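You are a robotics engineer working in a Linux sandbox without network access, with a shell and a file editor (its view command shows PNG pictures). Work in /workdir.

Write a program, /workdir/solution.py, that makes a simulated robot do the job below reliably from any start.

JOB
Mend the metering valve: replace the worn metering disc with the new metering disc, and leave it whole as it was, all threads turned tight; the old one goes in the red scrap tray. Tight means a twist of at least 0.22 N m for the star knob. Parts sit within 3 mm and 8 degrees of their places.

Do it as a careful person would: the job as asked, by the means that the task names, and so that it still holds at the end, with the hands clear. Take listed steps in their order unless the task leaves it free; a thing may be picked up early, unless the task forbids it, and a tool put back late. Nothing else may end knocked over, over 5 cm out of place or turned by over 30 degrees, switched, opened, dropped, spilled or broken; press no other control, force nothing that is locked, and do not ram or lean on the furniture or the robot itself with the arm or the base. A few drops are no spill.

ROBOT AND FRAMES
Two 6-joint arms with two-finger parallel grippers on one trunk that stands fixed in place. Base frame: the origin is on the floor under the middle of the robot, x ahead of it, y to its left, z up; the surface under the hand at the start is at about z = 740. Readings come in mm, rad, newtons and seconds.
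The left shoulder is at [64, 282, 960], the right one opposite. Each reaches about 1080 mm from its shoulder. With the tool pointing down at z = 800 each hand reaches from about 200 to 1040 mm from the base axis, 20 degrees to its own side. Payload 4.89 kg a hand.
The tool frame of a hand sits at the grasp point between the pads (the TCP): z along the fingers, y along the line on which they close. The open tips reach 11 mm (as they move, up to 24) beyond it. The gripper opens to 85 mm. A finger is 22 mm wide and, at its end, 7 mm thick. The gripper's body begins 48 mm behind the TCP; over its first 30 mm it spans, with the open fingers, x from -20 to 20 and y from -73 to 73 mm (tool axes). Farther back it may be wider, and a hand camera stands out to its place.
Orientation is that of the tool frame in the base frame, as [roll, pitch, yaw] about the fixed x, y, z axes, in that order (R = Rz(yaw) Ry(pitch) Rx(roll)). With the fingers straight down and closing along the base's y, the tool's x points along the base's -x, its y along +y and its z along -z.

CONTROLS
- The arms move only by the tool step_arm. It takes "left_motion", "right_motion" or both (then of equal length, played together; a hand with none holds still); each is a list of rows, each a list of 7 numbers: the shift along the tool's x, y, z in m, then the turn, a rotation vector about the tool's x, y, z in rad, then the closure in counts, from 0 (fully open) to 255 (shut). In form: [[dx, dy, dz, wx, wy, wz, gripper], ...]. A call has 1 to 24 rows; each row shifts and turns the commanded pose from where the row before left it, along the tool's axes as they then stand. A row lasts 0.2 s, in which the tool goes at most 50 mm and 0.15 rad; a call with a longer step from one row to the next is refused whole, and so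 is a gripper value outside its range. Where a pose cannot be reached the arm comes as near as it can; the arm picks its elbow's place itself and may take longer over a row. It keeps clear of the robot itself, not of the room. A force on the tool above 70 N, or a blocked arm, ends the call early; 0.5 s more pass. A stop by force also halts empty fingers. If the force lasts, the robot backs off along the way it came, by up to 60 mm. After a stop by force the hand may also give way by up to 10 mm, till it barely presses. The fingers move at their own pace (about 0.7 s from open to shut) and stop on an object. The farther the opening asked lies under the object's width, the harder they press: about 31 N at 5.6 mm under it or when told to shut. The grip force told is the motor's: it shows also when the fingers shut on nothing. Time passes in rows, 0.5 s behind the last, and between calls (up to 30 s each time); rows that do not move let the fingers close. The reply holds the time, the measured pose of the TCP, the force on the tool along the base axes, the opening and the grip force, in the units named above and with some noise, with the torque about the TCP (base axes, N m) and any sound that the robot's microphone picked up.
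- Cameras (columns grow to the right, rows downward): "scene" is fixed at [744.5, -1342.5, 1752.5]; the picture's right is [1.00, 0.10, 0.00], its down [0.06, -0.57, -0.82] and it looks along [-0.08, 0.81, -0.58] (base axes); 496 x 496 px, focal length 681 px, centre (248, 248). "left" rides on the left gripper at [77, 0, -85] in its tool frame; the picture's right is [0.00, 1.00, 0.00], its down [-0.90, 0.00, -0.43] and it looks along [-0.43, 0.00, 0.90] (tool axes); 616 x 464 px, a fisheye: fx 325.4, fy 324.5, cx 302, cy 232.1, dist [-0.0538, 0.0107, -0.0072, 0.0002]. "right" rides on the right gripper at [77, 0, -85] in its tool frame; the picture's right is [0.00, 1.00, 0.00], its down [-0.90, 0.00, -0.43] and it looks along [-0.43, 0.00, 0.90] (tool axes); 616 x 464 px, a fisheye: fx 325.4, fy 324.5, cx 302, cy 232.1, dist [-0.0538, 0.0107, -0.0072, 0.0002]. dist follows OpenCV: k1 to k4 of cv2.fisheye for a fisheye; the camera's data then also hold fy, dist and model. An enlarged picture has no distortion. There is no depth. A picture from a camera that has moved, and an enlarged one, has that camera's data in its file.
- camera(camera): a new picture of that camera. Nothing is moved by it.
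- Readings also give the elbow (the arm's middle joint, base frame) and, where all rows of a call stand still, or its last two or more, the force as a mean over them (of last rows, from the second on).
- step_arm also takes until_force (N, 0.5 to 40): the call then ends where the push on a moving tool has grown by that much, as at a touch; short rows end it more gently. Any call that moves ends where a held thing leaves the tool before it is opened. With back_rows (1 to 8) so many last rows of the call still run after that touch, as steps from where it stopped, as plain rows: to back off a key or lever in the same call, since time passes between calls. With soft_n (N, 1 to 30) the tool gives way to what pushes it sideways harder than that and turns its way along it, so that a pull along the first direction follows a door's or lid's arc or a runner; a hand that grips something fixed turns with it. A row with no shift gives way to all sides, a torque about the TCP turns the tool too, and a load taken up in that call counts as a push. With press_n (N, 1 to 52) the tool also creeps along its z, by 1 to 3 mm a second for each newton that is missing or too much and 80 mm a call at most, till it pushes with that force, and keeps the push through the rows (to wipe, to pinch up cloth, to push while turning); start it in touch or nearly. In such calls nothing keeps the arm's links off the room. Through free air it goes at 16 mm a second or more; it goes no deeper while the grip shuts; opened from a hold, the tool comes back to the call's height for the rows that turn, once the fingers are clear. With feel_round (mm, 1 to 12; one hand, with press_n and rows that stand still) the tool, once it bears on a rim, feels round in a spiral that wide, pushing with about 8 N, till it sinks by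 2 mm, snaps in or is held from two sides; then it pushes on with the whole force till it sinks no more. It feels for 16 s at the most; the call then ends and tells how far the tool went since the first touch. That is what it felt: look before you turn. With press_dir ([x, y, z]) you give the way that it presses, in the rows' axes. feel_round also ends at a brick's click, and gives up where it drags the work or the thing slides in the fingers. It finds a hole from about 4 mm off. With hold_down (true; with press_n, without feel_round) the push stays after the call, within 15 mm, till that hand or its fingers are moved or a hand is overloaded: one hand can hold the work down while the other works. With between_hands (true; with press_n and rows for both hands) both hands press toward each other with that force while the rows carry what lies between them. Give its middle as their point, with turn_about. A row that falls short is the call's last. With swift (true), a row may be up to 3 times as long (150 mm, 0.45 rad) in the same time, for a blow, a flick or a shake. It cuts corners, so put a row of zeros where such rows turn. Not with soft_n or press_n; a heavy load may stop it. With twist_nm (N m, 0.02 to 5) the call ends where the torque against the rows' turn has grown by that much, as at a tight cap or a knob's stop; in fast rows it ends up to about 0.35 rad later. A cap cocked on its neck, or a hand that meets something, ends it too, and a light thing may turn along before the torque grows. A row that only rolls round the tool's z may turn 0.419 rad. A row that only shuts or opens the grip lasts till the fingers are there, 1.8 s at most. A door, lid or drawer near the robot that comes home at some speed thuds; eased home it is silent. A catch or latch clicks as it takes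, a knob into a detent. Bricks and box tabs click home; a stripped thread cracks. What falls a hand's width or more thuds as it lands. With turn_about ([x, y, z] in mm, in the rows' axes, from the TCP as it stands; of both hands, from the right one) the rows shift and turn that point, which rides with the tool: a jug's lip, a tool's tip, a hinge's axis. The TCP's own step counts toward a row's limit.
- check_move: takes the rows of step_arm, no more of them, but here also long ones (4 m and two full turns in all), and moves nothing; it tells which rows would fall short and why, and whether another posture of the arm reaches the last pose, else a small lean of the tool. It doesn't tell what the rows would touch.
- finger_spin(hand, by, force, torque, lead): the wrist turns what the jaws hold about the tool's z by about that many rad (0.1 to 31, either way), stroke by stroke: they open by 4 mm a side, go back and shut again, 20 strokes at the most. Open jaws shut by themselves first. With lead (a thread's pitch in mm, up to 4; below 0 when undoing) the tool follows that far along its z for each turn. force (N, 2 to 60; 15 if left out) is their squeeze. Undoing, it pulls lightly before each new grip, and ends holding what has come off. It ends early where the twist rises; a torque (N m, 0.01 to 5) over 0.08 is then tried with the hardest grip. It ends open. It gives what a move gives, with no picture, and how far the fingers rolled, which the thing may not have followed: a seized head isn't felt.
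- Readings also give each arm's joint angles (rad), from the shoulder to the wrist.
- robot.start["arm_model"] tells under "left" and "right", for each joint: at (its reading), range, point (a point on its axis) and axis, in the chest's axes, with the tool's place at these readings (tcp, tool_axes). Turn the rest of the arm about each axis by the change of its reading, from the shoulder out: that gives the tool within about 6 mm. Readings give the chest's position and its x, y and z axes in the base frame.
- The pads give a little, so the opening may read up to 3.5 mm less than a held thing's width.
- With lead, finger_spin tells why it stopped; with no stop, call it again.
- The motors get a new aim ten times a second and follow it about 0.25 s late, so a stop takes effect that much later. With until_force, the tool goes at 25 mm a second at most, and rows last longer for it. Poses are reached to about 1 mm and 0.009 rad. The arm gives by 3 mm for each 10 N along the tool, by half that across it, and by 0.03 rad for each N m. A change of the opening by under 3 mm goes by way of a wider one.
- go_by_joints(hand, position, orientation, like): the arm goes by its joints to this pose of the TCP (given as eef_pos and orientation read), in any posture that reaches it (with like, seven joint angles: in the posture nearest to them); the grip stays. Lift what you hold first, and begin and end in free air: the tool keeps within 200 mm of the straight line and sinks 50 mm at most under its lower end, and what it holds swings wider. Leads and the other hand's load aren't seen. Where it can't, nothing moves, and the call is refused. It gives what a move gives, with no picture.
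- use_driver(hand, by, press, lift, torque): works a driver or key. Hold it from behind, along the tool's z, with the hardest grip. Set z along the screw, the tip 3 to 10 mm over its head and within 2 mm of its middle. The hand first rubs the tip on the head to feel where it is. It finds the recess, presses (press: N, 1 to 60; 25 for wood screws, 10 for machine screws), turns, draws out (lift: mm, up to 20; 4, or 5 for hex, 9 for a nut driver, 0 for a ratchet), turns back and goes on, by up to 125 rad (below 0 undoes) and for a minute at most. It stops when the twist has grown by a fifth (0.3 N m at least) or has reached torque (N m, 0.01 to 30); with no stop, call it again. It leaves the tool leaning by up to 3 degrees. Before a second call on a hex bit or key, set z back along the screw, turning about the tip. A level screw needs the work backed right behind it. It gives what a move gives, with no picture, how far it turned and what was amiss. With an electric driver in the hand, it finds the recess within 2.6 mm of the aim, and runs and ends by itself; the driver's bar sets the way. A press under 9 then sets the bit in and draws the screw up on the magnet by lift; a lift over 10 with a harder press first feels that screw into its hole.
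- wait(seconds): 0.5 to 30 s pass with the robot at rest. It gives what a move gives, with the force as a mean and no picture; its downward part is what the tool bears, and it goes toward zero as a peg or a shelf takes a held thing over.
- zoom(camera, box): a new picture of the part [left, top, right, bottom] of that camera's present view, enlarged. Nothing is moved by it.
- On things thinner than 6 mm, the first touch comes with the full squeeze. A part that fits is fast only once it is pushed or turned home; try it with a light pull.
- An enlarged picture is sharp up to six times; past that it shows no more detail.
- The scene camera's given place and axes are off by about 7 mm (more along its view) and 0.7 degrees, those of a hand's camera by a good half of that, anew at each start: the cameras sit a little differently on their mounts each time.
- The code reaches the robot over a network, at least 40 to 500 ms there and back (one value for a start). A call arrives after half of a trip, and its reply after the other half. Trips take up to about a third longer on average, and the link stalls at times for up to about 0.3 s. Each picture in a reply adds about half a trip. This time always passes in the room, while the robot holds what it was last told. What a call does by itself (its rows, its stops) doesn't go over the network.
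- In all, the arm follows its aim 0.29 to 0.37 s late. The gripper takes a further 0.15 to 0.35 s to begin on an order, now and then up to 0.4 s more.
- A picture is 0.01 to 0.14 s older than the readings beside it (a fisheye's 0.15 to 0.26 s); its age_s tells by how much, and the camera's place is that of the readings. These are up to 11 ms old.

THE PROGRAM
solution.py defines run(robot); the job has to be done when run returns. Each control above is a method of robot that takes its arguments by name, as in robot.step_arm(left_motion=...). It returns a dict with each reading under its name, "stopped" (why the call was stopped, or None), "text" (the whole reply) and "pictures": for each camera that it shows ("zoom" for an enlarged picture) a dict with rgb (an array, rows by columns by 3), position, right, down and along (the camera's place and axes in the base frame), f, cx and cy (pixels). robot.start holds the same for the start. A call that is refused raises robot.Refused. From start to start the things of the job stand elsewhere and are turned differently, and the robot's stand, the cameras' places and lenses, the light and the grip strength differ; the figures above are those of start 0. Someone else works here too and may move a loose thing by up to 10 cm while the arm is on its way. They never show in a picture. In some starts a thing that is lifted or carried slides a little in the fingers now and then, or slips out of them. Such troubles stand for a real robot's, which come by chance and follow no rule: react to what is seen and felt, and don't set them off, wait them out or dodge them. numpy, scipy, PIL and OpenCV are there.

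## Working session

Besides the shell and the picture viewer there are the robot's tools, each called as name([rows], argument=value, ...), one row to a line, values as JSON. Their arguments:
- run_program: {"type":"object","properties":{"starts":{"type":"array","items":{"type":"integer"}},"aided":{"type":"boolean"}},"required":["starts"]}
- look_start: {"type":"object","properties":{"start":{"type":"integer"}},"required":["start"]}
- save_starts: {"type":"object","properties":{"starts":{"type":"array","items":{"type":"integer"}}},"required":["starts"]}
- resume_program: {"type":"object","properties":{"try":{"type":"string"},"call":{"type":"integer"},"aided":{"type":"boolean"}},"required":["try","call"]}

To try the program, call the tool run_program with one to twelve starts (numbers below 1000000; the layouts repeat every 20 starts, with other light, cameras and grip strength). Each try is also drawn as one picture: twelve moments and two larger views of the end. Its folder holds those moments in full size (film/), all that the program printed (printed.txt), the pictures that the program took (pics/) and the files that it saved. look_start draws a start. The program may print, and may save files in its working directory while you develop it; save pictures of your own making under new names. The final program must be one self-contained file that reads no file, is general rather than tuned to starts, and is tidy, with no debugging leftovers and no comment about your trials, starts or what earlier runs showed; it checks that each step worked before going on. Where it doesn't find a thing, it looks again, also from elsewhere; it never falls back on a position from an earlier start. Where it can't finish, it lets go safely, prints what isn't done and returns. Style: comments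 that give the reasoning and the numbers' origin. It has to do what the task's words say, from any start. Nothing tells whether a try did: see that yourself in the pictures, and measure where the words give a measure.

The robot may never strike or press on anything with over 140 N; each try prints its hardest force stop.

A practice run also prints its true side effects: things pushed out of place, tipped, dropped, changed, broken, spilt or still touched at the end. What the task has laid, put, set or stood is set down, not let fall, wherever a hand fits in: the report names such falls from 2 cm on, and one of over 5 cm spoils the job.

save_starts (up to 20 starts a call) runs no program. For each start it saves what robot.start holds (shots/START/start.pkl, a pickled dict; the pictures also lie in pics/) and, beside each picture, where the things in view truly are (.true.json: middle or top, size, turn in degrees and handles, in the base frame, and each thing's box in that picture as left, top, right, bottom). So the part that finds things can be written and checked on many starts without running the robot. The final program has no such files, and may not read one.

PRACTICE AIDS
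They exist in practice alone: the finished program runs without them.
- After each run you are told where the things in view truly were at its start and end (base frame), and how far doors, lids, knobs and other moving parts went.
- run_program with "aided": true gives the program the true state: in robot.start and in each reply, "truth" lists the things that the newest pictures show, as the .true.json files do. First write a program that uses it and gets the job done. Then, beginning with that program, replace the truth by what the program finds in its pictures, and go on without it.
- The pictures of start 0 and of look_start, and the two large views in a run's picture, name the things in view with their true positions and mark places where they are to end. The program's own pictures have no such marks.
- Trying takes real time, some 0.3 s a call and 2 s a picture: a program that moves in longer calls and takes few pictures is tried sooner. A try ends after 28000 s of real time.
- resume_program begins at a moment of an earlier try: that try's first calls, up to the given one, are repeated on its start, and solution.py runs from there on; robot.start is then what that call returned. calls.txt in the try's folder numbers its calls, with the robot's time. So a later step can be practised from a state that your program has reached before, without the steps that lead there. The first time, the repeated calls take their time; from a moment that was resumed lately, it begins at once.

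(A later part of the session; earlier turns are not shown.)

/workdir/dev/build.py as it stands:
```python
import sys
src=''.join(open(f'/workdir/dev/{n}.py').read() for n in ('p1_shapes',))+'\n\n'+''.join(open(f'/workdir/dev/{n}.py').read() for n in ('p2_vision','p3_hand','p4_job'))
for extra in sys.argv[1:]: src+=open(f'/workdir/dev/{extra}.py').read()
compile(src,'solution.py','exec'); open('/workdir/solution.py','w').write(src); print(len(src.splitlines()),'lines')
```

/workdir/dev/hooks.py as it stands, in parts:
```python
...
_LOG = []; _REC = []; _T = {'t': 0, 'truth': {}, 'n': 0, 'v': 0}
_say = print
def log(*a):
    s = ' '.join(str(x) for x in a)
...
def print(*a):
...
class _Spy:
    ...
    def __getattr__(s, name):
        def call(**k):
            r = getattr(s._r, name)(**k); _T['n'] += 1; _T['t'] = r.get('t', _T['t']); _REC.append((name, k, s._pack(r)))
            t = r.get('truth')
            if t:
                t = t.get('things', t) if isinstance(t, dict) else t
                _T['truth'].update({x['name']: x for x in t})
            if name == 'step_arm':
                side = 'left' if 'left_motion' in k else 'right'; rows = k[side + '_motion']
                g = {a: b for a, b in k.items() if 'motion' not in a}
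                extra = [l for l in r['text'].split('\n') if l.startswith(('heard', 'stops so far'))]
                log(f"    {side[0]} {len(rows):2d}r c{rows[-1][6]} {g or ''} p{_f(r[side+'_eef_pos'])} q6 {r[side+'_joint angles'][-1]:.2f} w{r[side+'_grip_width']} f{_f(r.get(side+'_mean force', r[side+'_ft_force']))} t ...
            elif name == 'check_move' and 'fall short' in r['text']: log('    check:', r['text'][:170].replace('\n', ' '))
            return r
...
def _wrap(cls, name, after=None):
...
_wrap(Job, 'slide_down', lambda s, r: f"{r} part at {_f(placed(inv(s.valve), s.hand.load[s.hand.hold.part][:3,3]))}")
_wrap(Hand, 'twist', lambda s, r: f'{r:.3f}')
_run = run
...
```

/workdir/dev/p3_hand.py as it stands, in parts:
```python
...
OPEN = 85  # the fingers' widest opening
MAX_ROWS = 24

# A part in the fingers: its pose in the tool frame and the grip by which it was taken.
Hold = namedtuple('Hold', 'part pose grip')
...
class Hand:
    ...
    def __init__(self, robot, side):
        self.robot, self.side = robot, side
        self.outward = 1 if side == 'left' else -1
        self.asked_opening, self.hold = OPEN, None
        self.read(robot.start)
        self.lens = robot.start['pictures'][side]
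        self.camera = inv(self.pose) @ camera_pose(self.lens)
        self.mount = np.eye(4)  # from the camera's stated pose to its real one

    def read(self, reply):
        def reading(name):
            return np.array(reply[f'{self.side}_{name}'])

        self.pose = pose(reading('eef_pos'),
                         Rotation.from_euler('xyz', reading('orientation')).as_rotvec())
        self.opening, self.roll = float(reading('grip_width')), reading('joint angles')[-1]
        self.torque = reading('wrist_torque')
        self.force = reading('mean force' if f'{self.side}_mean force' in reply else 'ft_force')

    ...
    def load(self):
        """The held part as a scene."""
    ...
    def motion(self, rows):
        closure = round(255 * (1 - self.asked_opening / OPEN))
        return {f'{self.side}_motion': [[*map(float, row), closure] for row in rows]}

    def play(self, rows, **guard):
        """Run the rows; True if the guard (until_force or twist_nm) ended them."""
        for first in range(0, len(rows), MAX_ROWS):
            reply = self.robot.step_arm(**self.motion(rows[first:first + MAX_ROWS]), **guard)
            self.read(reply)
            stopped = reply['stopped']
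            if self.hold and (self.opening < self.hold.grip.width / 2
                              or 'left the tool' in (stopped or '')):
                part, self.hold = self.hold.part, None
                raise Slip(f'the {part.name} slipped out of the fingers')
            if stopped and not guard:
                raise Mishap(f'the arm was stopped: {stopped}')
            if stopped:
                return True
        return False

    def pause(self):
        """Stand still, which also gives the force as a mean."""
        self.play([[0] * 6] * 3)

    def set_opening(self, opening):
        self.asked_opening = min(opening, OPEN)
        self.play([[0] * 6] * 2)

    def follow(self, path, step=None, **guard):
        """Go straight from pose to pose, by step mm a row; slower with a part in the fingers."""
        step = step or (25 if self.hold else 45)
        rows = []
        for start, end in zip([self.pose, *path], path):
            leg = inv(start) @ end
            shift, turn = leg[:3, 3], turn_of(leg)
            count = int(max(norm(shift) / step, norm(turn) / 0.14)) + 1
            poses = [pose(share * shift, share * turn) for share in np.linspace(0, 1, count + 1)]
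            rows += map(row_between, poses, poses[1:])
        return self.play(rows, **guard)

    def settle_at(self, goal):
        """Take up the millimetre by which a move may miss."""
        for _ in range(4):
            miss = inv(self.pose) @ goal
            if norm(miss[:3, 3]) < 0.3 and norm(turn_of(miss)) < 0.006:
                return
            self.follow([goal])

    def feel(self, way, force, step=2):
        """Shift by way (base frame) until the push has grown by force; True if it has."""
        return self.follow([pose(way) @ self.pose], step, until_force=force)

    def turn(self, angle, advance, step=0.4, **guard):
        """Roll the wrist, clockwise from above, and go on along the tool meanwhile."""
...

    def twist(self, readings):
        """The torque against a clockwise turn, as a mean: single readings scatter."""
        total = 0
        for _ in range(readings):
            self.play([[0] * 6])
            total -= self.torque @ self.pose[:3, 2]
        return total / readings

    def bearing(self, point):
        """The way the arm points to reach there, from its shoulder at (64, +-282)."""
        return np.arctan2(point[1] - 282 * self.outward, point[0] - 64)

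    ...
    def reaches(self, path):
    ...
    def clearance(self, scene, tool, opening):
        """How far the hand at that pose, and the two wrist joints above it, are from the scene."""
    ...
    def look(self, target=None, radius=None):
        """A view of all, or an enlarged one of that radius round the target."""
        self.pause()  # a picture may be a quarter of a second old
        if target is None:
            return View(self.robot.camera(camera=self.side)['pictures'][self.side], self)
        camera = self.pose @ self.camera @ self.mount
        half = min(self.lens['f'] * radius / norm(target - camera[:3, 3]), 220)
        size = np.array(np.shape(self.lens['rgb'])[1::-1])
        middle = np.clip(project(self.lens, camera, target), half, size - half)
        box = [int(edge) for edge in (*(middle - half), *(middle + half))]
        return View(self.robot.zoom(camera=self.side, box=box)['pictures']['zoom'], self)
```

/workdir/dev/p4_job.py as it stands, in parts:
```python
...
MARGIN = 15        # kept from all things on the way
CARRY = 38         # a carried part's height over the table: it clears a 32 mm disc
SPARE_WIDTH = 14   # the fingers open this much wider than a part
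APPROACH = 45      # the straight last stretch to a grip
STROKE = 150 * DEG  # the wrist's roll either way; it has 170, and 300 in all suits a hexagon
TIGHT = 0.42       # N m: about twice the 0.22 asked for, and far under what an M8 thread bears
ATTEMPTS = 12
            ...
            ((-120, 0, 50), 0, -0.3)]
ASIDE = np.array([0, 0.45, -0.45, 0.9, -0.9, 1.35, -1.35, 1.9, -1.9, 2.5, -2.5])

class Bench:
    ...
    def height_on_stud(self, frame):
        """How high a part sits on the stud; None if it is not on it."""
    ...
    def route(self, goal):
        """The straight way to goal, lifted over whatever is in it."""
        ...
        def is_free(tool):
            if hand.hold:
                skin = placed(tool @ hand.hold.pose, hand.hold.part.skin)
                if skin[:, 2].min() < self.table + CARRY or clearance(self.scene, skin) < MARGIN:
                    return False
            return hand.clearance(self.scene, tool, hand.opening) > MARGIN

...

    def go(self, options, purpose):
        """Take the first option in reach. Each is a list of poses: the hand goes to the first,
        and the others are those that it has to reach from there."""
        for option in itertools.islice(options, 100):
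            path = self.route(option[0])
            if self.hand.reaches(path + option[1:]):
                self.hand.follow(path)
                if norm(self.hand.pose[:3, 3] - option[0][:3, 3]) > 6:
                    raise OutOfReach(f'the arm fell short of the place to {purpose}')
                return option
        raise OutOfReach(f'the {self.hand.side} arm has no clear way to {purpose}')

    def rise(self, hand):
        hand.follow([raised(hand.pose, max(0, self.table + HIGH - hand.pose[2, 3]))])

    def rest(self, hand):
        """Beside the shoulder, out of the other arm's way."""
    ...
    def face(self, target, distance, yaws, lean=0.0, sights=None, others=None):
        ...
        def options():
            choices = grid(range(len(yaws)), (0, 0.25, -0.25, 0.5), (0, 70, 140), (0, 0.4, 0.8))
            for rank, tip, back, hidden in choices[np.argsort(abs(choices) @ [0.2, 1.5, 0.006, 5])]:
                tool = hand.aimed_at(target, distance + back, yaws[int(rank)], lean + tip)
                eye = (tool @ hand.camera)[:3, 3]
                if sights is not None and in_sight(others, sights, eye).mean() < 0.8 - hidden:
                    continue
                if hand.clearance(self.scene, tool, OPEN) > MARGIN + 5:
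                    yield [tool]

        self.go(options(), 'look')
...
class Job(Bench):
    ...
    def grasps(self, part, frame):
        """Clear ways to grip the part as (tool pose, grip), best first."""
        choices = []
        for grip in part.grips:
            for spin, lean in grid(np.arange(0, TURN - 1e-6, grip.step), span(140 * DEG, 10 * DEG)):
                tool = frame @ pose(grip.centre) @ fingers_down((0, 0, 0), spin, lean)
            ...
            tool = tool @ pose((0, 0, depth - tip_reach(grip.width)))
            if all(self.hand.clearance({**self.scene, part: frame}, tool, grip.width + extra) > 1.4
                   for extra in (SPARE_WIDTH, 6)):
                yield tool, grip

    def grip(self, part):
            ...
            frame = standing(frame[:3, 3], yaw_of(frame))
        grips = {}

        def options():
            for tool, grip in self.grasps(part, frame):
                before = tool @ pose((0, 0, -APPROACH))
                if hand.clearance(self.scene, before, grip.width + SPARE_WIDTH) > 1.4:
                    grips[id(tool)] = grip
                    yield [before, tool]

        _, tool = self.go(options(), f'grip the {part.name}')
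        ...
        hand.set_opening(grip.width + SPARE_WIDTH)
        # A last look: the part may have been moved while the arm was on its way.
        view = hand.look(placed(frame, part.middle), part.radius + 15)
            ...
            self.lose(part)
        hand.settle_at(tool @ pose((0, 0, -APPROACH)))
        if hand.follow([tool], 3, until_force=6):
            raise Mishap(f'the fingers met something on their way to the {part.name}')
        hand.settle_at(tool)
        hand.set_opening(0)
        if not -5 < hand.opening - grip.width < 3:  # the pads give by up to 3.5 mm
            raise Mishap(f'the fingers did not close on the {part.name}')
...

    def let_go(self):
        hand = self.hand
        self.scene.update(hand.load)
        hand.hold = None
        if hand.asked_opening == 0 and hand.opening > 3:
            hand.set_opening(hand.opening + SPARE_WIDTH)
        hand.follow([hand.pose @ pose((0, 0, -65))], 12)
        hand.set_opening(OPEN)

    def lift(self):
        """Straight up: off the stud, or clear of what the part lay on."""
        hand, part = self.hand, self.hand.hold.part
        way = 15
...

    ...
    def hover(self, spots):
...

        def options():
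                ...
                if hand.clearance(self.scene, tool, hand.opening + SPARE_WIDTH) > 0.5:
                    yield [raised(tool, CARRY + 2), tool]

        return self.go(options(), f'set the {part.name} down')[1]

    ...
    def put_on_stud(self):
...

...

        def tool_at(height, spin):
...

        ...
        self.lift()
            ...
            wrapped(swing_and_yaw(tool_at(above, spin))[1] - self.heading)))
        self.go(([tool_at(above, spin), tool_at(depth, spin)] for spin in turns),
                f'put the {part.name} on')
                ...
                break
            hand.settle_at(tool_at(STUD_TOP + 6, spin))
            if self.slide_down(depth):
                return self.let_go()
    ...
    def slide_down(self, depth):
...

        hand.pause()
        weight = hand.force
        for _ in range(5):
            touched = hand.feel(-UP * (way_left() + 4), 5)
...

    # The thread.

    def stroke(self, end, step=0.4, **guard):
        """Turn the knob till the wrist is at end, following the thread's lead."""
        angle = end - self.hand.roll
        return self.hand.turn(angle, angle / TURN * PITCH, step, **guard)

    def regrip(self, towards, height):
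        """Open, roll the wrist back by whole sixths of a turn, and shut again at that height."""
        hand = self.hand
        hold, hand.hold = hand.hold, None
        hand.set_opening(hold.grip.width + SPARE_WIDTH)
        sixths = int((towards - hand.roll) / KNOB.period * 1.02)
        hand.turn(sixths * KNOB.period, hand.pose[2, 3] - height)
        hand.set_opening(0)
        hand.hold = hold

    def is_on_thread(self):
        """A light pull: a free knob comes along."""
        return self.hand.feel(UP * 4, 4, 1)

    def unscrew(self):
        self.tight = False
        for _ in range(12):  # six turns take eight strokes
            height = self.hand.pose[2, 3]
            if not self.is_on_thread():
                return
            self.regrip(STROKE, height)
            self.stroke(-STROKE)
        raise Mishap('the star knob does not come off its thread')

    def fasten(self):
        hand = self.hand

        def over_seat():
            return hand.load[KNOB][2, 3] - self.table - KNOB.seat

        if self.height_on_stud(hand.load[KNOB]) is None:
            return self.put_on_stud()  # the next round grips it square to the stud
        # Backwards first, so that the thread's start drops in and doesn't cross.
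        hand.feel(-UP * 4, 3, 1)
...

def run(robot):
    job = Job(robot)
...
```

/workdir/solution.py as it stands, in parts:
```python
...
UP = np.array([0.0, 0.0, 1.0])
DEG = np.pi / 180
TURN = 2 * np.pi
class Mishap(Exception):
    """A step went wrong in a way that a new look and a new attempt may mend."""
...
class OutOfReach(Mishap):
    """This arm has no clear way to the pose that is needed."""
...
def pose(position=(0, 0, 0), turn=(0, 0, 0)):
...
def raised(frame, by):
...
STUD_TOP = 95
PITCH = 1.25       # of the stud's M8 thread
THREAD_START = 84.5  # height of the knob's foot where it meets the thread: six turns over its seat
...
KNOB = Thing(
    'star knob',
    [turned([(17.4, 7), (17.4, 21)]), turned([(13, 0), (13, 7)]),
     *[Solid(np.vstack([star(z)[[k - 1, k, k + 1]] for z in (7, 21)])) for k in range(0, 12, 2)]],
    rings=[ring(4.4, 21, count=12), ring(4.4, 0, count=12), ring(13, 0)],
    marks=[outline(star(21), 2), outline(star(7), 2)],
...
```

```bash
cd /workdir && awk -F'[][]' '{split($2,a," "); if (a[1]>=366 && a[1]<=416 || a[1]>=500 && a[1]<=562) print}' runs/014_start2/log.txt | cut -c1-170 | grep -v "fit\|> twist"
```

```text
[366  680.6]     r  2r c255  p[601.2,7.0,851.2] q6 -0.31 w40.0 f[-0.7,1.8,-0.1] tq[0.21,0.08,0.01] 
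[366  680.6] < grip hold [-0.0,-0.9,26.7] axis [0.002,0.004,-1.0] grip 39 tool tilt 0
[366  680.6] > fasten
[367  682.2]     r  5r c255 {'until_force': 3} p[601.2,6.9,851.2] q6 -0.32 w40.0 f[-0.9,3.7,-0.6] tq[0.05,0.04,-0.02] stopped in row 4 (right hand): the force on the tool
[368  684.4]     r  6r c255  p[602.4,6.9,850.7] q6 -2.60 w39.7 f[1.2,3.8,-1.0] tq[0.05,-0.03,-0.62] 
[369  689.8]     r 21r c255 {'twist_nm': 0.2} p[601.9,8.3,849.6] q6 2.60 w39.7 f[0.5,4.5,-0.7] tq[0.19,-0.04,0.03] 
[370  691.6]     r  5r c255 {'until_force': 4} p[601.9,8.2,849.6] q6 2.61 w39.7 f[-0.3,3.1,-0.5] tq[0.02,0.05,-0.02] stopped in row 5 (right hand): the force on the tool 
[371  693.5]     r  2r c96  p[601.4,5.8,850.0] q6 2.60 w53.3 f[-0.3,0.9,-0.4] tq[-0.01,-0.01,0.02] 
[372  697.3]     r 14r c96  p[601.9,6.1,849.8] q6 -2.63 w53.3 f[0.1,-0.2,-0.5] tq[0.0,0.02,-0.04] 
[373  699.4]     r  2r c255  p[601.9,7.0,850.0] q6 -2.63 w37.1 f[0.2,2.0,0.0] tq[-0.03,0.01,0.02] 
[374  703.4]     r 14r c255 {'twist_nm': 0.15} p[601.8,7.6,849.3] q6 2.62 w37.1 f[-0.2,5.9,-0.1] tq[-0.04,0.05,0.03] 
[375  705.6]     r  2r c96  p[601.8,7.7,849.3] q6 2.62 w53.4 f[-0.1,0.0,0.0] tq[0.0,0.02,0.0] 
[376  709.5]     r 14r c96  p[601.8,5.9,848.3] q6 -2.62 w53.4 f[0.0,-1.1,0.4] tq[-0.02,0.0,-0.02] 
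[377  711.6]     r  2r c255  p[602.0,6.9,848.9] q6 -2.62 w39.3 f[-0.2,2.0,0.1] tq[-0.02,0.04,0.0] 
[378  715.5]     r 14r c255 {'twist_nm': 0.15} p[601.6,7.7,847.8] q6 2.62 w39.3 f[-0.3,5.5,1.9] tq[-0.03,0.03,0.03] 
[379  717.8]     r  2r c96  p[601.5,7.8,847.8] q6 2.62 w53.2 f[0.0,0.2,0.0] tq[0.01,0.0,-0.03] 
[380  721.6]     r 14r c96  p[601.8,6.0,847.6] q6 -2.62 w53.2 f[0.5,-0.6,-0.1] tq[0.02,-0.01,0.04] 
[381  723.7]     r  2r c255  p[601.8,6.9,847.7] q6 -2.62 w39.7 f[0.0,1.7,-0.1] tq[-0.01,-0.01,0.04] 
[382  727.5]     r 14r c255 {'twist_nm': 0.15} p[601.6,7.7,846.7] q6 2.62 w39.7 f[-0.9,5.4,1.8] tq[-0.02,0.0,0.03] 
[383  730.0]     r  2r c96  p[601.6,7.8,846.7] q6 2.62 w53.1 f[-0.0,0.4,0.1] tq[-0.02,0.0,0.03] 
[384  733.9]     r 14r c96  p[601.7,6.3,845.7] q6 -2.62 w53.7 f[-0.6,-0.2,0.3] tq[0.04,-0.02,-0.03] 
[385  736.7]     r  2r c255  p[601.5,7.0,846.0] q6 -2.62 w37.1 f[-0.4,2.3,0.2] tq[0.15,0.05,-0.03] 
[386  742.5]     r 24r c255 {'twist_nm': 0.15} p[600.4,7.1,845.5] q6 0.24 w37.1 f[-3.4,3.0,0.9] tq[-0.14,-0.17,0.08] 
[387  747.6]     r 20r c255 {'twist_nm': 0.15} p[601.5,7.4,845.1] q6 2.62 w37.1 f[0.2,3.8,0.3] tq[0.13,0.04,0.06] 
[388  749.4]     r  2r c96  p[601.7,6.5,845.9] q6 2.62 w52.7 f[0.1,1.0,-0.6] tq[0.01,0.0,0.03] 
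[389  753.3]     r 14r c96  p[601.9,6.5,844.1] q6 -2.62 w52.7 f[-0.1,-0.7,0.8] tq[0.01,0.01,0.01] 
[390  756.1]     r  2r c255  p[601.9,6.9,844.3] q6 -2.62 w39.2 f[0.2,2.2,0.1] tq[-0.02,0.0,-0.01] 
[391  761.9]     r 24r c255 {'twist_nm': 0.15} p[600.2,6.6,843.9] q6 0.24 w39.2 f[-5.5,2.6,-0.5] tq[0.01,-0.04,0.06] 
[392  767.0]     r 20r c255 {'twist_nm': 0.15} p[601.5,7.8,843.3] q6 2.62 w39.2 f[0.0,6.5,0.2] tq[0.0,-0.25,0.02] 
[393  769.2]     r  2r c96  p[601.4,7.8,843.3] q6 2.62 w53.2 f[0.0,0.2,-0.0] tq[0.02,-0.02,0.02] 
[394  773.1]     r 14r c96  p[602.0,6.2,844.0] q6 -2.62 w53.2 f[1.0,0.2,0.6] tq[0.0,0.0,0.0] 
[395  775.6]     r  2r c255  p[601.9,7.0,844.6] q6 -2.62 w39.6 f[0.0,2.4,-0.0] tq[-0.02,-0.04,0.03] 
[396  781.4]     r 24r c255 {'twist_nm': 0.15} p[600.1,6.7,843.8] q6 0.24 w39.6 f[-6.0,0.9,1.4] tq[-0.01,-0.03,0.07] 
[397  786.5]     r 20r c255 {'twist_nm': 0.15} p[601.3,7.6,843.3] q6 2.62 w39.6 f[0.6,5.3,0.3] tq[-0.04,-0.05,0.02] 
[398  788.9]     r  2r c96  p[601.3,7.7,843.3] q6 2.62 w53.0 f[0.1,0.1,-0.3] tq[0.0,-0.01,0.01] 
[399  792.7]     r 14r c96  p[601.8,6.1,844.2] q6 -2.62 w53.0 f[-0.7,0.3,-0.4] tq[0.0,-0.02,-0.02] 
[400  795.2]     r  2r c255  p[601.6,6.9,844.4] q6 -2.62 w37.1 f[-0.3,2.7,0.2] tq[0.02,-0.04,-0.02] 
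[401  798.6]     r 24r c255 {'twist_nm': 0.15} p[601.0,6.4,844.2] q6 -1.31 w37.1 f[3.6,1.2,0.0] tq[-0.14,0.04,-0.17] stopped in row 13 (right hand): the torque grew by th
[402  799.9]     r  1r c255  p[601.0,6.4,844.2] q6 -1.33 w37.1 f[0.3,0.2,0.4] tq[-0.02,-0.14,0.01] 
[403  801.1]     r  1r c255  p[601.0,6.4,844.2] q6 -1.33 w37.1 f[0.5,0.4,0.4] tq[0.1,0.24,-0.1] 
[404  802.3]     r  1r c255  p[601.0,6.4,844.2] q6 -1.33 w37.1 f[0.7,-0.1,0.4] tq[-0.03,-0.17,0.05] 
[405  803.6]     r  1r c255  p[601.0,6.4,844.2] q6 -1.33 w37.1 f[0.7,0.3,0.9] tq[0.15,0.26,-0.07] 
[405  803.6] < twist -0.028
[406  805.4]     r  2r c96  p[601.0,6.4,844.2] q6 -1.33 w53.1 f[0.2,-0.0,-0.1] tq[0.03,0.01,-0.04] 
[407  807.1]     r  3r c96  p[601.0,6.5,844.1] q6 -2.37 w53.1 f[0.7,-0.5,-0.1] tq[-0.02,0.0,-0.02] 
[408  809.8]     r  2r c255  p[601.2,6.9,844.3] q6 -2.37 w39.9 f[-0.1,2.5,0.4] tq[0.17,0.02,-0.05] 
[409  811.0]     r 24r c255 {'twist_nm': 0.15} p[601.2,6.9,844.3] q6 -2.35 w39.9 f[-0.6,-0.7,0.6] tq[0.13,0.1,-0.17] stopped in row 2 (right hand): the torque grew by the
[410  812.4]     r  1r c255  p[601.2,6.9,844.3] q6 -2.36 w39.9 f[0.1,0.6,0.3] tq[0.33,-0.01,-0.12] 
[411  813.6]     r  1r c255  p[601.2,6.9,844.2] q6 -2.36 w39.9 f[0.1,0.4,0.7] tq[-0.16,-0.07,-0.02] 
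[412  814.9]     r  1r c255  p[601.2,6.9,844.2] q6 -2.36 w39.9 f[-0.3,0.1,0.2] tq[0.35,0.04,-0.12] 
[413  816.1]     r  1r c255  p[601.2,6.9,844.2] q6 -2.36 w39.9 f[-0.1,-0.1,0.2] tq[-0.22,-0.06,-0.03] 
[413  816.1] < twist -0.072
[414  817.9]     r  2r c96  p[601.2,6.9,844.1] q6 -2.36 w53.6 f[0.1,0.1,-0.4] tq[0.04,0.0,0.02] 
[415  819.1]     r  1r c96  p[601.2,6.9,844.1] q6 -2.36 w53.6 f[-0.2,-0.3,-0.1] tq[-0.01,-0.01,-0.03] 
[416  821.7]     r  2r c255  p[601.2,6.9,844.2] q6 -2.36 w39.6 f[-0.0,-0.2,0.5] tq[0.36,0.01,-0.1] 
[500  944.8]     r  1r c255  p[600.8,7.3,845.7] q6 -2.02 w37.0 f[0.1,-0.0,0.9] tq[0.36,-0.03,-0.08] 
[501  946.1]     r  1r c255  p[600.8,7.3,845.7] q6 -2.02 w37.0 f[0.2,-0.3,0.7] tq[0.1,0.22,-0.09] 
[501  946.1] < twist -0.097
[502  947.9]     r  2r c96  p[600.8,7.3,845.6] q6 -2.02 w53.1 f[-0.0,-0.1,0.1] tq[-0.04,0.01,-0.02] 
[503  949.1]     r  1r c96  p[600.8,7.3,845.7] q6 -2.02 w53.1 f[-0.2,0.4,-0.3] tq[0.0,0.03,0.01] 
[504  950.9]     r  2r c255  p[600.8,7.3,845.7] q6 -2.02 w36.9 f[0.1,-0.1,0.3] tq[-0.27,0.24,0.02] 
[505  952.1]     r 24r c255 {'twist_nm': 0.15} p[600.8,7.3,845.7] q6 -2.00 w36.9 f[-0.7,-0.3,0.1] tq[0.13,-0.29,-0.32] stopped in row 2 (right hand): the torque grew by t
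[506  953.4]     r  1r c255  p[600.8,7.4,845.7] q6 -2.01 w36.9 f[0.0,-0.2,1.0] tq[0.37,-0.02,-0.22] 
[507  954.6]     r  1r c255  p[600.8,7.3,845.7] q6 -2.02 w36.9 f[0.0,-0.1,1.1] tq[0.23,0.17,-0.12] 
[508  955.9]     r  1r c255  p[600.8,7.4,845.7] q6 -2.02 w36.9 f[-0.3,-0.2,0.6] tq[0.03,0.3,-0.14] 
[509  957.1]     r  1r c255  p[600.8,7.3,845.7] q6 -2.02 w36.9 f[0.1,-0.0,1.0] tq[0.01,-0.31,-0.01] 
[509  957.1] < twist -0.122
[509  957.1] > tighten
[510  958.4]     r  1r c255  p[600.8,7.3,845.7] q6 -2.02 w36.9 f[-0.0,-0.4,0.9] tq[-0.34,-0.05,-0.03] 
[511  959.6]     r  1r c255  p[600.8,7.3,845.7] q6 -2.02 w36.9 f[0.1,-0.2,1.2] tq[-0.35,0.25,0.01] 
[512  960.9]     r  1r c255  p[600.8,7.4,845.7] q6 -2.02 w36.9 f[0.0,-0.4,1.0] tq[0.22,0.16,-0.1] 
[513  962.2]     r  1r c255  p[600.8,7.4,845.7] q6 -2.02 w36.9 f[-0.2,-0.2,0.8] tq[0.12,0.25,-0.16] 
[513  962.2] < twist -0.071
[514  963.4]     r  1r c255  p[600.8,7.4,845.6] q6 -1.96 w36.9 f[3.0,1.0,0.9] tq[-0.05,0.04,0.41] 
[515  964.7]     r  1r c255  p[600.8,7.4,845.6] q6 -1.95 w36.9 f[0.1,-0.0,1.2] tq[-0.29,0.33,0.13] 
[516  965.9]     r  1r c255  p[600.8,7.4,845.5] q6 -1.95 w36.9 f[0.1,0.3,1.0] tq[-0.41,0.41,0.04] 
[517  967.1]     r  1r c255  p[600.8,7.4,845.4] q6 -1.95 w36.9 f[0.1,0.3,0.7] tq[-0.32,0.41,0.05] 
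[518  968.4]     r  1r c255  p[600.8,7.4,845.4] q6 -1.95 w36.9 f[0.1,0.0,0.8] tq[-0.23,0.37,0.01] 
[518  968.4] < twist 0.056
[519  969.7]     r  1r c255  p[600.9,7.4,845.3] q6 -1.89 w36.9 f[-1.7,-0.4,1.5] tq[-0.16,0.27,0.43] 
[520  971.0]     r  1r c255  p[600.9,7.4,845.2] q6 -1.88 w37.1 f[0.1,-0.1,1.0] tq[-0.27,0.34,0.24] 
[521  972.2]     r  1r c255  p[600.9,7.4,845.1] q6 -1.88 w37.1 f[0.1,-0.1,0.8] tq[-0.29,0.44,0.14] 
[522  973.5]     r  1r c255  p[600.9,7.4,845.0] q6 -1.88 w37.1 f[0.2,-0.2,0.8] tq[0.33,-0.51,0.16] 
[523  974.9]     r  1r c255  p[600.9,7.4,844.9] q6 -1.88 w37.1 f[0.2,0.1,0.3] tq[0.11,-0.17,0.15] 
[523  974.9] < twist 0.172
[524  976.1]     r  1r c255  p[600.9,7.4,845.0] q6 -1.82 w37.1 f[-1.7,-0.9,0.1] tq[0.22,-0.39,0.5] 
[525  977.5]     r  1r c255  p[600.9,7.4,845.1] q6 -1.81 w37.1 f[0.1,-0.3,-0.1] tq[0.19,-0.41,0.25] 
[526  978.9]     r  1r c255  p[600.9,7.4,845.2] q6 -1.81 w37.1 f[0.2,-0.2,0.5] tq[0.03,-0.18,0.13] 
[527  980.1]     r  1r c255  p[600.9,7.4,845.3] q6 -1.81 w37.1 f[0.2,-0.2,0.4] tq[0.2,-0.09,0.19] 
[528  981.4]     r  1r c255  p[600.9,7.4,845.3] q6 -1.81 w37.1 f[-0.1,-0.6,0.8] tq[0.31,-0.49,0.16] 
[528  981.4] < twist 0.184
[529  982.7]     r  1r c255  p[600.9,7.4,845.2] q6 -1.76 w37.1 f[-0.2,-0.7,1.3] tq[-0.25,0.38,0.61] 
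[530  984.0]     r  1r c255  p[600.9,7.4,845.1] q6 -1.75 w37.1 f[-0.1,0.1,0.6] tq[-0.07,-0.2,0.3] 
[531  985.2]     r  1r c255  p[600.9,7.4,845.0] q6 -1.74 w37.1 f[0.2,0.0,0.5] tq[0.19,-0.19,0.25] 
[532  986.5]     r  1r c255  p[600.9,7.4,845.0] q6 -1.74 w37.1 f[0.0,-0.2,0.8] tq[-0.1,0.39,0.29] 
[533  987.7]     r  1r c255  p[600.9,7.5,844.9] q6 -1.74 w37.1 f[0.1,0.0,0.6] tq[0.25,-0.16,0.19] 
[533  987.7] < twist 0.258
[534  989.0]     r  1r c255  p[600.9,7.5,845.0] q6 -1.69 w37.1 f[2.0,0.7,-0.4] tq[-0.03,0.29,0.68] 
[535  990.5]     r  1r c255  p[601.0,7.4,845.1] q6 -1.68 w37.1 f[-0.0,0.0,0.1] tq[0.2,-0.47,0.34] 
[536  991.8]     r  1r c255  p[601.0,7.4,845.3] q6 -1.68 w37.1 f[0.1,-0.5,0.1] tq[0.12,0.19,0.26] 
[537  993.0]     r  1r c255  p[601.0,7.4,845.4] q6 -1.68 w37.1 f[0.4,-0.1,-0.3] tq[-0.06,0.46,0.32] 
[538  994.4]     r  1r c255  p[601.0,7.4,845.5] q6 -1.68 w37.1 f[0.4,-0.3,0.4] tq[0.18,-0.34,0.2] 
[538  994.4] < twist 0.280
[539  995.6]     r  1r c255  p[601.0,7.5,845.4] q6 -1.62 w37.1 f[1.3,-0.9,-0.1] tq[0.03,0.09,0.75] 
[540  996.9]     r  1r c255  p[600.9,7.5,845.3] q6 -1.61 w37.1 f[0.0,-0.2,0.6] tq[0.11,0.04,0.39] 
[541  998.1]     r  1r c255  p[600.9,7.5,845.3] q6 -1.60 w37.1 f[0.3,0.0,0.2] tq[0.02,-0.44,0.39] 
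[542  999.4]     r  1r c255  p[600.9,7.4,845.3] q6 -1.60 w37.1 f[0.1,-0.0,0.4] tq[0.05,-0.03,0.25] 
[543 1000.6]     r  1r c255  p[601.0,7.4,845.3] q6 -1.60 w37.1 f[0.4,-0.0,0.6] tq[-0.06,0.52,0.29] 
[543 1000.6] < twist 0.330
[544 1001.8]     r  1r c255  p[600.9,7.6,845.2] q6 -1.55 w37.4 f[0.2,0.6,1.0] tq[0.01,0.09,0.85] 
[545 1003.2]     r  1r c255  p[600.9,7.6,845.1] q6 -1.54 w37.4 f[0.1,0.3,0.2] tq[0.01,0.34,0.41] 
[546 1004.4]     r  1r c255  p[600.9,7.6,845.0] q6 -1.54 w37.4 f[0.2,0.3,0.4] tq[0.03,-0.41,0.42] 
[547 1005.7]     r  1r c255  p[600.9,7.6,845.0] q6 -1.54 w37.4 f[-0.1,0.8,0.4] tq[-0.07,0.26,0.46] 
[548 1006.9]     r  1r c255  p[600.9,7.6,845.0] q6 -1.54 w37.4 f[0.0,0.4,0.6] tq[0.09,-0.04,0.27] 
[548 1006.9] < twist 0.390
[549 1008.1]     r  1r c255  p[600.9,7.7,845.0] q6 -1.48 w38.0 f[-0.6,0.2,0.2] tq[0.01,0.0,0.79] 
[550 1009.4]     r  1r c255  p[600.9,7.7,844.9] q6 -1.47 w38.4 f[0.1,-0.2,0.5] tq[-0.04,0.44,0.45] 
[551 1010.6]     r  1r c255  p[600.9,7.8,844.6] q6 -1.47 w38.4 f[0.1,0.3,0.4] tq[-0.08,0.39,0.41] 
[552 1011.9]     r  1r c255  p[600.9,7.8,844.6] q6 -1.47 w38.4 f[0.0,0.4,0.3] tq[-0.04,0.43,0.36] 
[553 1013.1]     r  1r c255  p[600.9,7.8,844.6] q6 -1.47 w38.4 f[0.0,0.6,0.6] tq[0.13,-0.19,0.19] 
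[553 1013.1] < twist 0.351
[554 1014.6]     r  1r c255  p[600.9,7.9,844.6] q6 -1.41 w38.8 f[1.7,0.5,-0.5] tq[0.01,0.0,0.71] 
[555 1016.0]     r  1r c255  p[600.9,7.9,844.8] q6 -1.40 w38.8 f[-0.1,0.4,-0.2] tq[0.04,0.25,0.36] 
[556 1017.2]     r  1r c255  p[600.9,7.9,844.9] q6 -1.40 w38.8 f[0.0,-0.1,0.2] tq[-0.05,0.34,0.34] 
[557 1018.6]     r  1r c255  p[601.0,7.9,845.0] q6 -1.39 w38.8 f[0.3,0.1,0.0] tq[-0.08,0.13,0.35] 
[558 1019.9]     r  1r c255  p[601.0,7.9,845.1] q6 -1.39 w38.8 f[-0.1,0.4,-0.0] tq[-0.02,0.36,0.27] 
[558 1019.9] < twist 0.329
[559 1021.1]     r  1r c255  p[600.9,7.1,845.2] q6 -1.34 w39.1 f[0.4,-1.4,-0.9] tq[0.05,-0.15,0.56] 
[559 1021.1] PRINT The star knob does not get tight; looking again.
[559 1021.1] > get_clear
[559 1021.1] > let_go
[560 1022.9]     r  2r c96  p[600.9,7.2,845.2] q6 -1.32 w53.0 f[-0.1,-0.4,-0.4] tq[0.02,0.0,0.01] 
[561 1025.2]     r  6r c96  p[601.0,7.2,910.8] q6 -1.32 w53.0 f[0.5,1.0,0.6] tq[-0.02,-0.01,-0.02] 
[562 1027.2]     r  2r c0  p[601.1,7.2,910.6] q6 -1.32 w85.1 f[-0.1,-0.1,0.2] tq[-0.02,-0.02,0.0] 
[562 1027.2] > find star knob
```

```bash
cd /workdir && grep -c heard runs/014_start2/log.txt; grep heard runs/014_start2/log.txt | cut -c1-200 | head -5; python - <<'EOF'
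import pickle,numpy as np
S=pickle.load(open('shots/0/start.pkl','rb'))
for s in('left','right'):
    m=S['arm_model'][s]; print(s,m['joints'][-1] if 'joints' in m else m, m.get('tool_axes'))
h=open('dev/p3_hand.py').read()
h=h.replace('''        self.asked_opening, self.hold = OPEN, None
''','''        self.asked_opening = self.told_opening = OPEN
        self.hold = None
''')
h=h.replace('''        self.opening, self.roll = float(reading('grip_width')), reading('joint angles')[-1]
        self.torque = reading('wrist_torque')
''','''        self.opening = float(reading('grip_width'))
        # Roll and twist count clockwise from above; the two arms' joints mirror each other.
        self.roll = -self.outward * reading('joint angles')[-1]
        self.twist = -reading('wrist_torque') @ self.pose[:3, 2]
''')
h=h.replace('''        """Run the rows; True if the guard (until_force or twist_nm) ended them."""
''','''        """Run the rows; True if the guard (until_force or twist_nm) ended them. If another
        opening has been asked for, the fingers move first."""
        if self.asked_opening != self.told_opening:
            rows, self.told_opening = [STILL, *rows], self.asked_opening
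''')
i=h.index('    def pause(self)'); j=h.index('    def follow(')
h=h[:i]+'''    def pause(self):
        """Stand still, which also gives the force as a mean."""
        self.play([STILL] * 3)

    def shut(self):
        self.asked_opening = 0
        self.play([STILL])

'''+h[j:]
h=h.replace('''            rows += map(row_between, poses, poses[1:])
        return self.play(rows, **guard)
''','''            rows += map(row_between, poses, poses[1:])
        # A picture may be a quarter of a second old, so the arm is left to come to rest.
        return self.play(rows if guard else rows + [STILL] * 2, **guard)
''')
i=h.index('    def settle_at'); j=h.index('    def feel(')
h=h[:i]+h[j:]
i=h.index('    def twist('); j=h.index('    def bearing(')
h=h[:i]+h[j:]
h=h.replace("        self.pause()  # a picture may be a quarter of a second old\n","")
h=h.replace("MAX_ROWS = 24\n","MAX_ROWS = 24\nSTILL = [0] * 6\n")
h=h.replace("closure = round(255 * (1 - self.asked_opening / OPEN))","closure = round(255 * max(0, 1 - self.asked_opening / OPEN))")
open('dev/p3_hand.py','w').write(h)

j=open('dev/p4_job.py').read()
j=j.replace("return hand.clearance(self.scene, tool, hand.opening) > MARGIN","return hand.clearance(self.scene, tool, max(hand.opening, hand.asked_opening)) > MARGIN")
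a=j.index('    def go(self'); b=j.index('    def rise(self')
j=j[:a]+'''    def go(self, options, purpose):
        """Travel to the first option that is in reach, and give it."""
        hand = self.hand
        for option in itertools.islice(options, 100):
            path = self.route(option.goal)
            if hand.reaches(path + ([] if option.end is None else [option.end])):
                if option.grip:
                    hand.asked_opening = option.grip.width + SPARE_WIDTH
                hand.follow(path)
                if norm(hand.pose[:3, 3] - option.goal[:3, 3]) > 6:
                    raise OutOfReach(f'the arm fell short of the place to {purpose}')
                return option
        raise OutOfReach(f'the {hand.side} arm has no clear way to {purpose}')

'''+j[b:]
j=j.replace('''ASIDE = np.array(''','''
# A way to do something: the pose to travel to, the pose to go on to by feel, the grip to open for.
Option = namedtuple('Option', 'goal end grip', defaults=(None, None))

# Turns of the hand to try, if the yaw that is wished for won't do.
ASIDE = np.array(''')
j=j.replace("                    yield [tool]\n","                    yield Option(tool)\n")
j=j.replace('''            if all(self.hand.clearance({**self.scene, part: frame}, tool, grip.width + extra) > 1.4
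                   for extra in (SPARE_WIDTH, 6)):
                yield tool, grip
''','''            before = tool @ pose((0, 0, -APPROACH))
            if all(self.hand.clearance({**self.scene, part: frame}, at, grip.width + extra) > 1.4
                   for at, extra in ((tool, SPARE_WIDTH), (tool, 6), (before, SPARE_WIDTH))):
                yield Option(before, tool, grip)
''').replace('"""Clear ways to grip the part as (tool pose, grip), best first."""','"""The clear ways to grip the part, best first."""')
a=j.index('        grips = {}\n'); b=j.index('        # A last look')
j=j[:a]+"        _, tool, grip = self.go(self.grasps(part, frame), f'grip the {part.name}')\n"+j[b:]
j=j.replace("        hand.settle_at(tool @ pose((0, 0, -APPROACH)))\n","").replace('''        hand.settle_at(tool)
        hand.set_opening(0)
''','''        hand.shut()
''').replace("hand.follow([tool], 3, until_force=6)","hand.follow([tool], 4, until_force=6)")
a=j.index('    def let_go'); b=j.index('    def lift(')
j=j[:a]+'''    def let_go(self):
        """Open a little, back out, and rise till the fingers can open wide over the stud."""
        hand = self.hand
        self.scene.update(hand.load)
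        hand.hold = None
        if hand.asked_opening == 0 and hand.opening > 3:
            hand.asked_opening = hand.opening + SPARE_WIDTH
        back = hand.pose @ pose((0, 0, -APPROACH))
        hand.follow([back, raised(back, max(0, self.table + STUD_TOP + 30 - back[2, 3]))], 15)
        hand.asked_opening = OPEN

'''+j[b:]
j=j.replace("yield [raised(tool, CARRY + 2), tool]","yield Option(raised(tool, CARRY + 2), tool)").replace("f'set the {part.name} down')[1]","f'set the {part.name} down').end")
j=j.replace("self.go(([tool_at(above, spin), tool_at(depth, spin)] for spin in turns),","self.go((Option(tool_at(above, spin), tool_at(depth, spin)) for spin in turns),")
j=j.replace("            hand.settle_at(tool_at(STUD_TOP + 6, spin))\n","""            # Joints that turn back miss by a millimetre; a second step the same way takes it up.
            for height in (STUD_TOP + 10, STUD_TOP + 4):
                hand.follow([tool_at(height, spin)], 4)
""")
j=j.replace('''        hand.pause()
        weight = hand.force
''','''        weight = hand.force
''')
a=j.index('    # The thread.'); b=j.index('def run(robot)')
j=j[:a]+'''    # The thread.

    def strokes(self, way):
        """Turn the knob on (way 1) or off (-1), following the thread's lead. After each stroke
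        this gives the knob's height over its seat, and whether a rising twist ended it."""
        hand = self.hand
        level, height = hand.pose[2, 3], self.height_on_stud(hand.load[KNOB]) - KNOB.seat
        for _ in range(14):  # the six turns take eight
            if way * hand.roll > STROKE - KNOB.period:
                self.regrip(-way * STROKE, level)
            start = hand.roll
            angle = way * STROKE - start
            # Quick rows overrun a stop by 20 degrees, so the last two turns go slowly.
            step = 0.15 if way > 0 and height < 3 else 0.4
            guard = {'twist_nm': SNUG} if way > 0 else {}
            stopped = hand.turn(angle, angle / TURN * PITCH, step, **guard)
            sunk = (hand.roll - start) / TURN * PITCH
            level, height = level - sunk, height - sunk
            yield height, stopped
        raise Mishap('the star knob does not follow its thread')

    def regrip(self, towards, level):
        """Open, roll the wrist back by whole sixths of a turn, and shut again at that level."""
        hand = self.hand
        hold, hand.hold = hand.hold, None
        hand.asked_opening = hold.grip.width + SPARE_WIDTH
        sixths = int((towards - hand.roll) / KNOB.period * 1.02)
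        hand.turn(sixths * KNOB.period, hand.pose[2, 3] - level)
        hand.shut()
        hand.hold = hold

    def is_on_thread(self):
        """A light pull: a free knob comes along."""
        return self.hand.feel(UP * 5, 5, 1.3)

    def unscrew(self):
        self.tight = False
        if self.is_on_thread():
            for height, _ in self.strokes(-1):
                if height > THREAD_START - KNOB.seat - 2 and not self.is_on_thread():
                    break

    def fasten(self):
        hand = self.hand
        if self.height_on_stud(hand.load[KNOB]) is None:
            return self.put_on_stud()  # the next round grips it square to the stud
        hand.feel(-UP * 4, 3, 1)
        for count, (height, stopped) in enumerate(self.strokes(1)):
            if stopped and self.nudge() > SNUG:  # else it was only a jolt
                # A knob that binds high up is not forced, but taken off and set on anew.
                return self.tighten() if height < 2.5 else self.put_on_stud()
            if count == 1 and not stopped and not self.is_on_thread():
                return self.put_on_stud()

    def nudge(self):
        """Turn on by 4 degrees and give the twist that it took. It has to be read at once:
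        while the hand stands still, the pads creep and the twist fades."""
        if self.hand.roll > STROKE + 10 * DEG:
            self.regrip(0, self.hand.pose[2, 3])
        self.hand.turn(4 * DEG, 0)
        return self.hand.twist

    def tighten(self):
        """On its seat the knob's twist grows by about 0.08 N m with each nudge."""
        twists = [self.hand.twist]
        while len(twists) < 2 or min(twists[-2:]) < TIGHT:
            if len(twists) > 10:
                raise Mishap('the star knob does not get tight')
            twists.append(self.nudge())
        self.tight = True
        self.let_go()


'''+j[b:]
j=j.replace("TIGHT = 0.42       # N m: about twice the 0.22 asked for, and far under what an M8 thread bears","SNUG = 0.13        # N m: the knob has met its seat; while it runs it takes 0.04\nTIGHT = 0.4        # N m: well over the 0.22 asked for, far under what an M8 thread bears")
open('dev/p4_job.py','w').write(j)
k=open('dev/hooks.py').read()
k=k.replace("_wrap(Hand, 'twist', lambda s, r: f'{r:.3f}')","_wrap(Job, 'nudge', lambda s, r: f'{r:.3f} w {s.hand.opening}')")
k=k.replace("            r = getattr(s._r, name)(**k);","            if _T['t'] - _T.setdefault('t0', s.start['t']) > _CAP or _tm.time() - _T.setdefault('r0', _tm.time()) > 2.2 * _CAP: raise RuntimeError('dev cap')\n            r = getattr(s._r, name)(**k);")
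k=k.replace("_say = print\n","_say = print; _CAP = 1300\n")
open('dev/hooks.py','w').write(k)
EOF
python dev/build.py hooks && python -m pyflakes solution.py 2>&1 | head; grep -n "set_opening\|settle_at\|\.torque" solution.py
```

```text
0
left {'at': [-0.03002, 0.11641, 0.0, 1.70239, 1.81898, 1.5708, -0.03002], 'range': [[-2.96706, 2.96706], [-1.65806, 1.95477], [0.0, 0.0], [0.03491, 2.86234], [-1.15192, 4.76475], [-2.96706, 2.96706], [-3.05433, 3.05433]], 'point': [[60.0, 420.0, 0.0], [64.1, 282.1, 0.0], [64.1, 282.1, 0.0], [109.6, 414.5, 422.1], [489.4, 425.9, 325.9], [493.2, 298.9, 325.9], [593.2, 301.9, 225.9]], 'axis': [[0.0, 0.0, -1.0], [-0.03, 0.9996, 0.0], [0.0, 0.0, 0.0], [-0.03, 0.9996, 0.0], [0.03, -0.9996, 0.0], [0.9996, 0.03, 0.0], [0.0, 0.0, 1.0]], 'slides': [False, False, False, False, False, False, False], 'tcp': [593.2, 301.9, 83.8], 'tool_axes': [[-1.0, 0.0, 0.0], [0.0, 1.0, 0.0], [0.0, 0.0, -1.0]]} [[-1.0, 0.0, 0.0], [0.0, 1.0, 0.0], [0.0, 0.0, -1.0]]
right {'at': [-0.09355, 0.24068, 0.0, 1.46381, 1.70449, 1.5708, -0.09355], 'range': [[-2.96706, 2.96706], [-1.65806, 1.95477], [0.0, 0.0], [0.03491, 2.86234], [-1.15192, 4.76475], [-2.96706, 2.96706], [-3.05433, 3.05433]], 'point': [[60.0, -420.0, 0.0], [72.9, -282.6, 0.0], [72.9, -282.6, 0.0], [161.5, -422.5, 412.7], [548.3, -458.8, 360.5], [560.2, -332.3, 360.5], [659.7, -341.7, 260.5]], 'axis': [[0.0, 0.0, 1.0], [0.0934, 0.9956, 0.0], [0.0, 0.0, 0.0], [0.0934, 0.9956, 0.0], [-0.0934, -0.9956, 0.0], [-0.9956, 0.0934, 0.0], [0.0, 0.0, -1.0]], 'slides': [False, False, False, False, False, False, False], 'tcp': [659.7, -341.7, 118.4], 'tool_axes': [[-1.0, 0.0, 0.0], [0.0, 1.0, 0.0], [0.0, 0.0, -1.0]]} [[-1.0, 0.0, 0.0], [0.0, 1.0, 0.0], [0.0, 0.0, -1.0]]
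1517 lines
python3.13: No module named pyflakes
```

```bash
cd /workdir && ls && wc -l dev/p*.py solution.py && cat dev/build.py && ls runs
```

```text
__pycache__
dev
ex.py
lib0.py
meas.py
mont.py
ortho_scene.py
pics
pm.py
runs
shots
solution.py
start0
tmp
   357 dev/p1_shapes.py
   339 dev/p2_vision.py
   143 dev/p3_hand.py
   588 dev/p4_job.py
  1517 solution.py
  2944 total
import sys
src=''.join(open(f'/workdir/dev/{n}.py').read() for n in ('p1_shapes',))+'\n\n'+''.join(open(f'/workdir/dev/{n}.py').read() for n in ('p2_vision','p3_hand','p4_job'))
for extra in sys.argv[1:]: src+=open(f'/workdir/dev/{extra}.py').read()
compile(src,'solution.py','exec'); open('/workdir/solution.py','w').write(src); print(len(src.splitlines()),'lines')
002_start1
003_start3
004_start3
005_start3
006_start3
007_start3
008_start3
009_start3
010_start3
011_start0
011_start1
011_start10
011_start11
011_start12
011_start2
011_start4
011_start5
011_start6
011_start7
011_start8
011_start9
013_start0
013_start10
013_start14
013_start18
013_start2
013_start4
013_start6
013_start9
014_start2
014_start3
```

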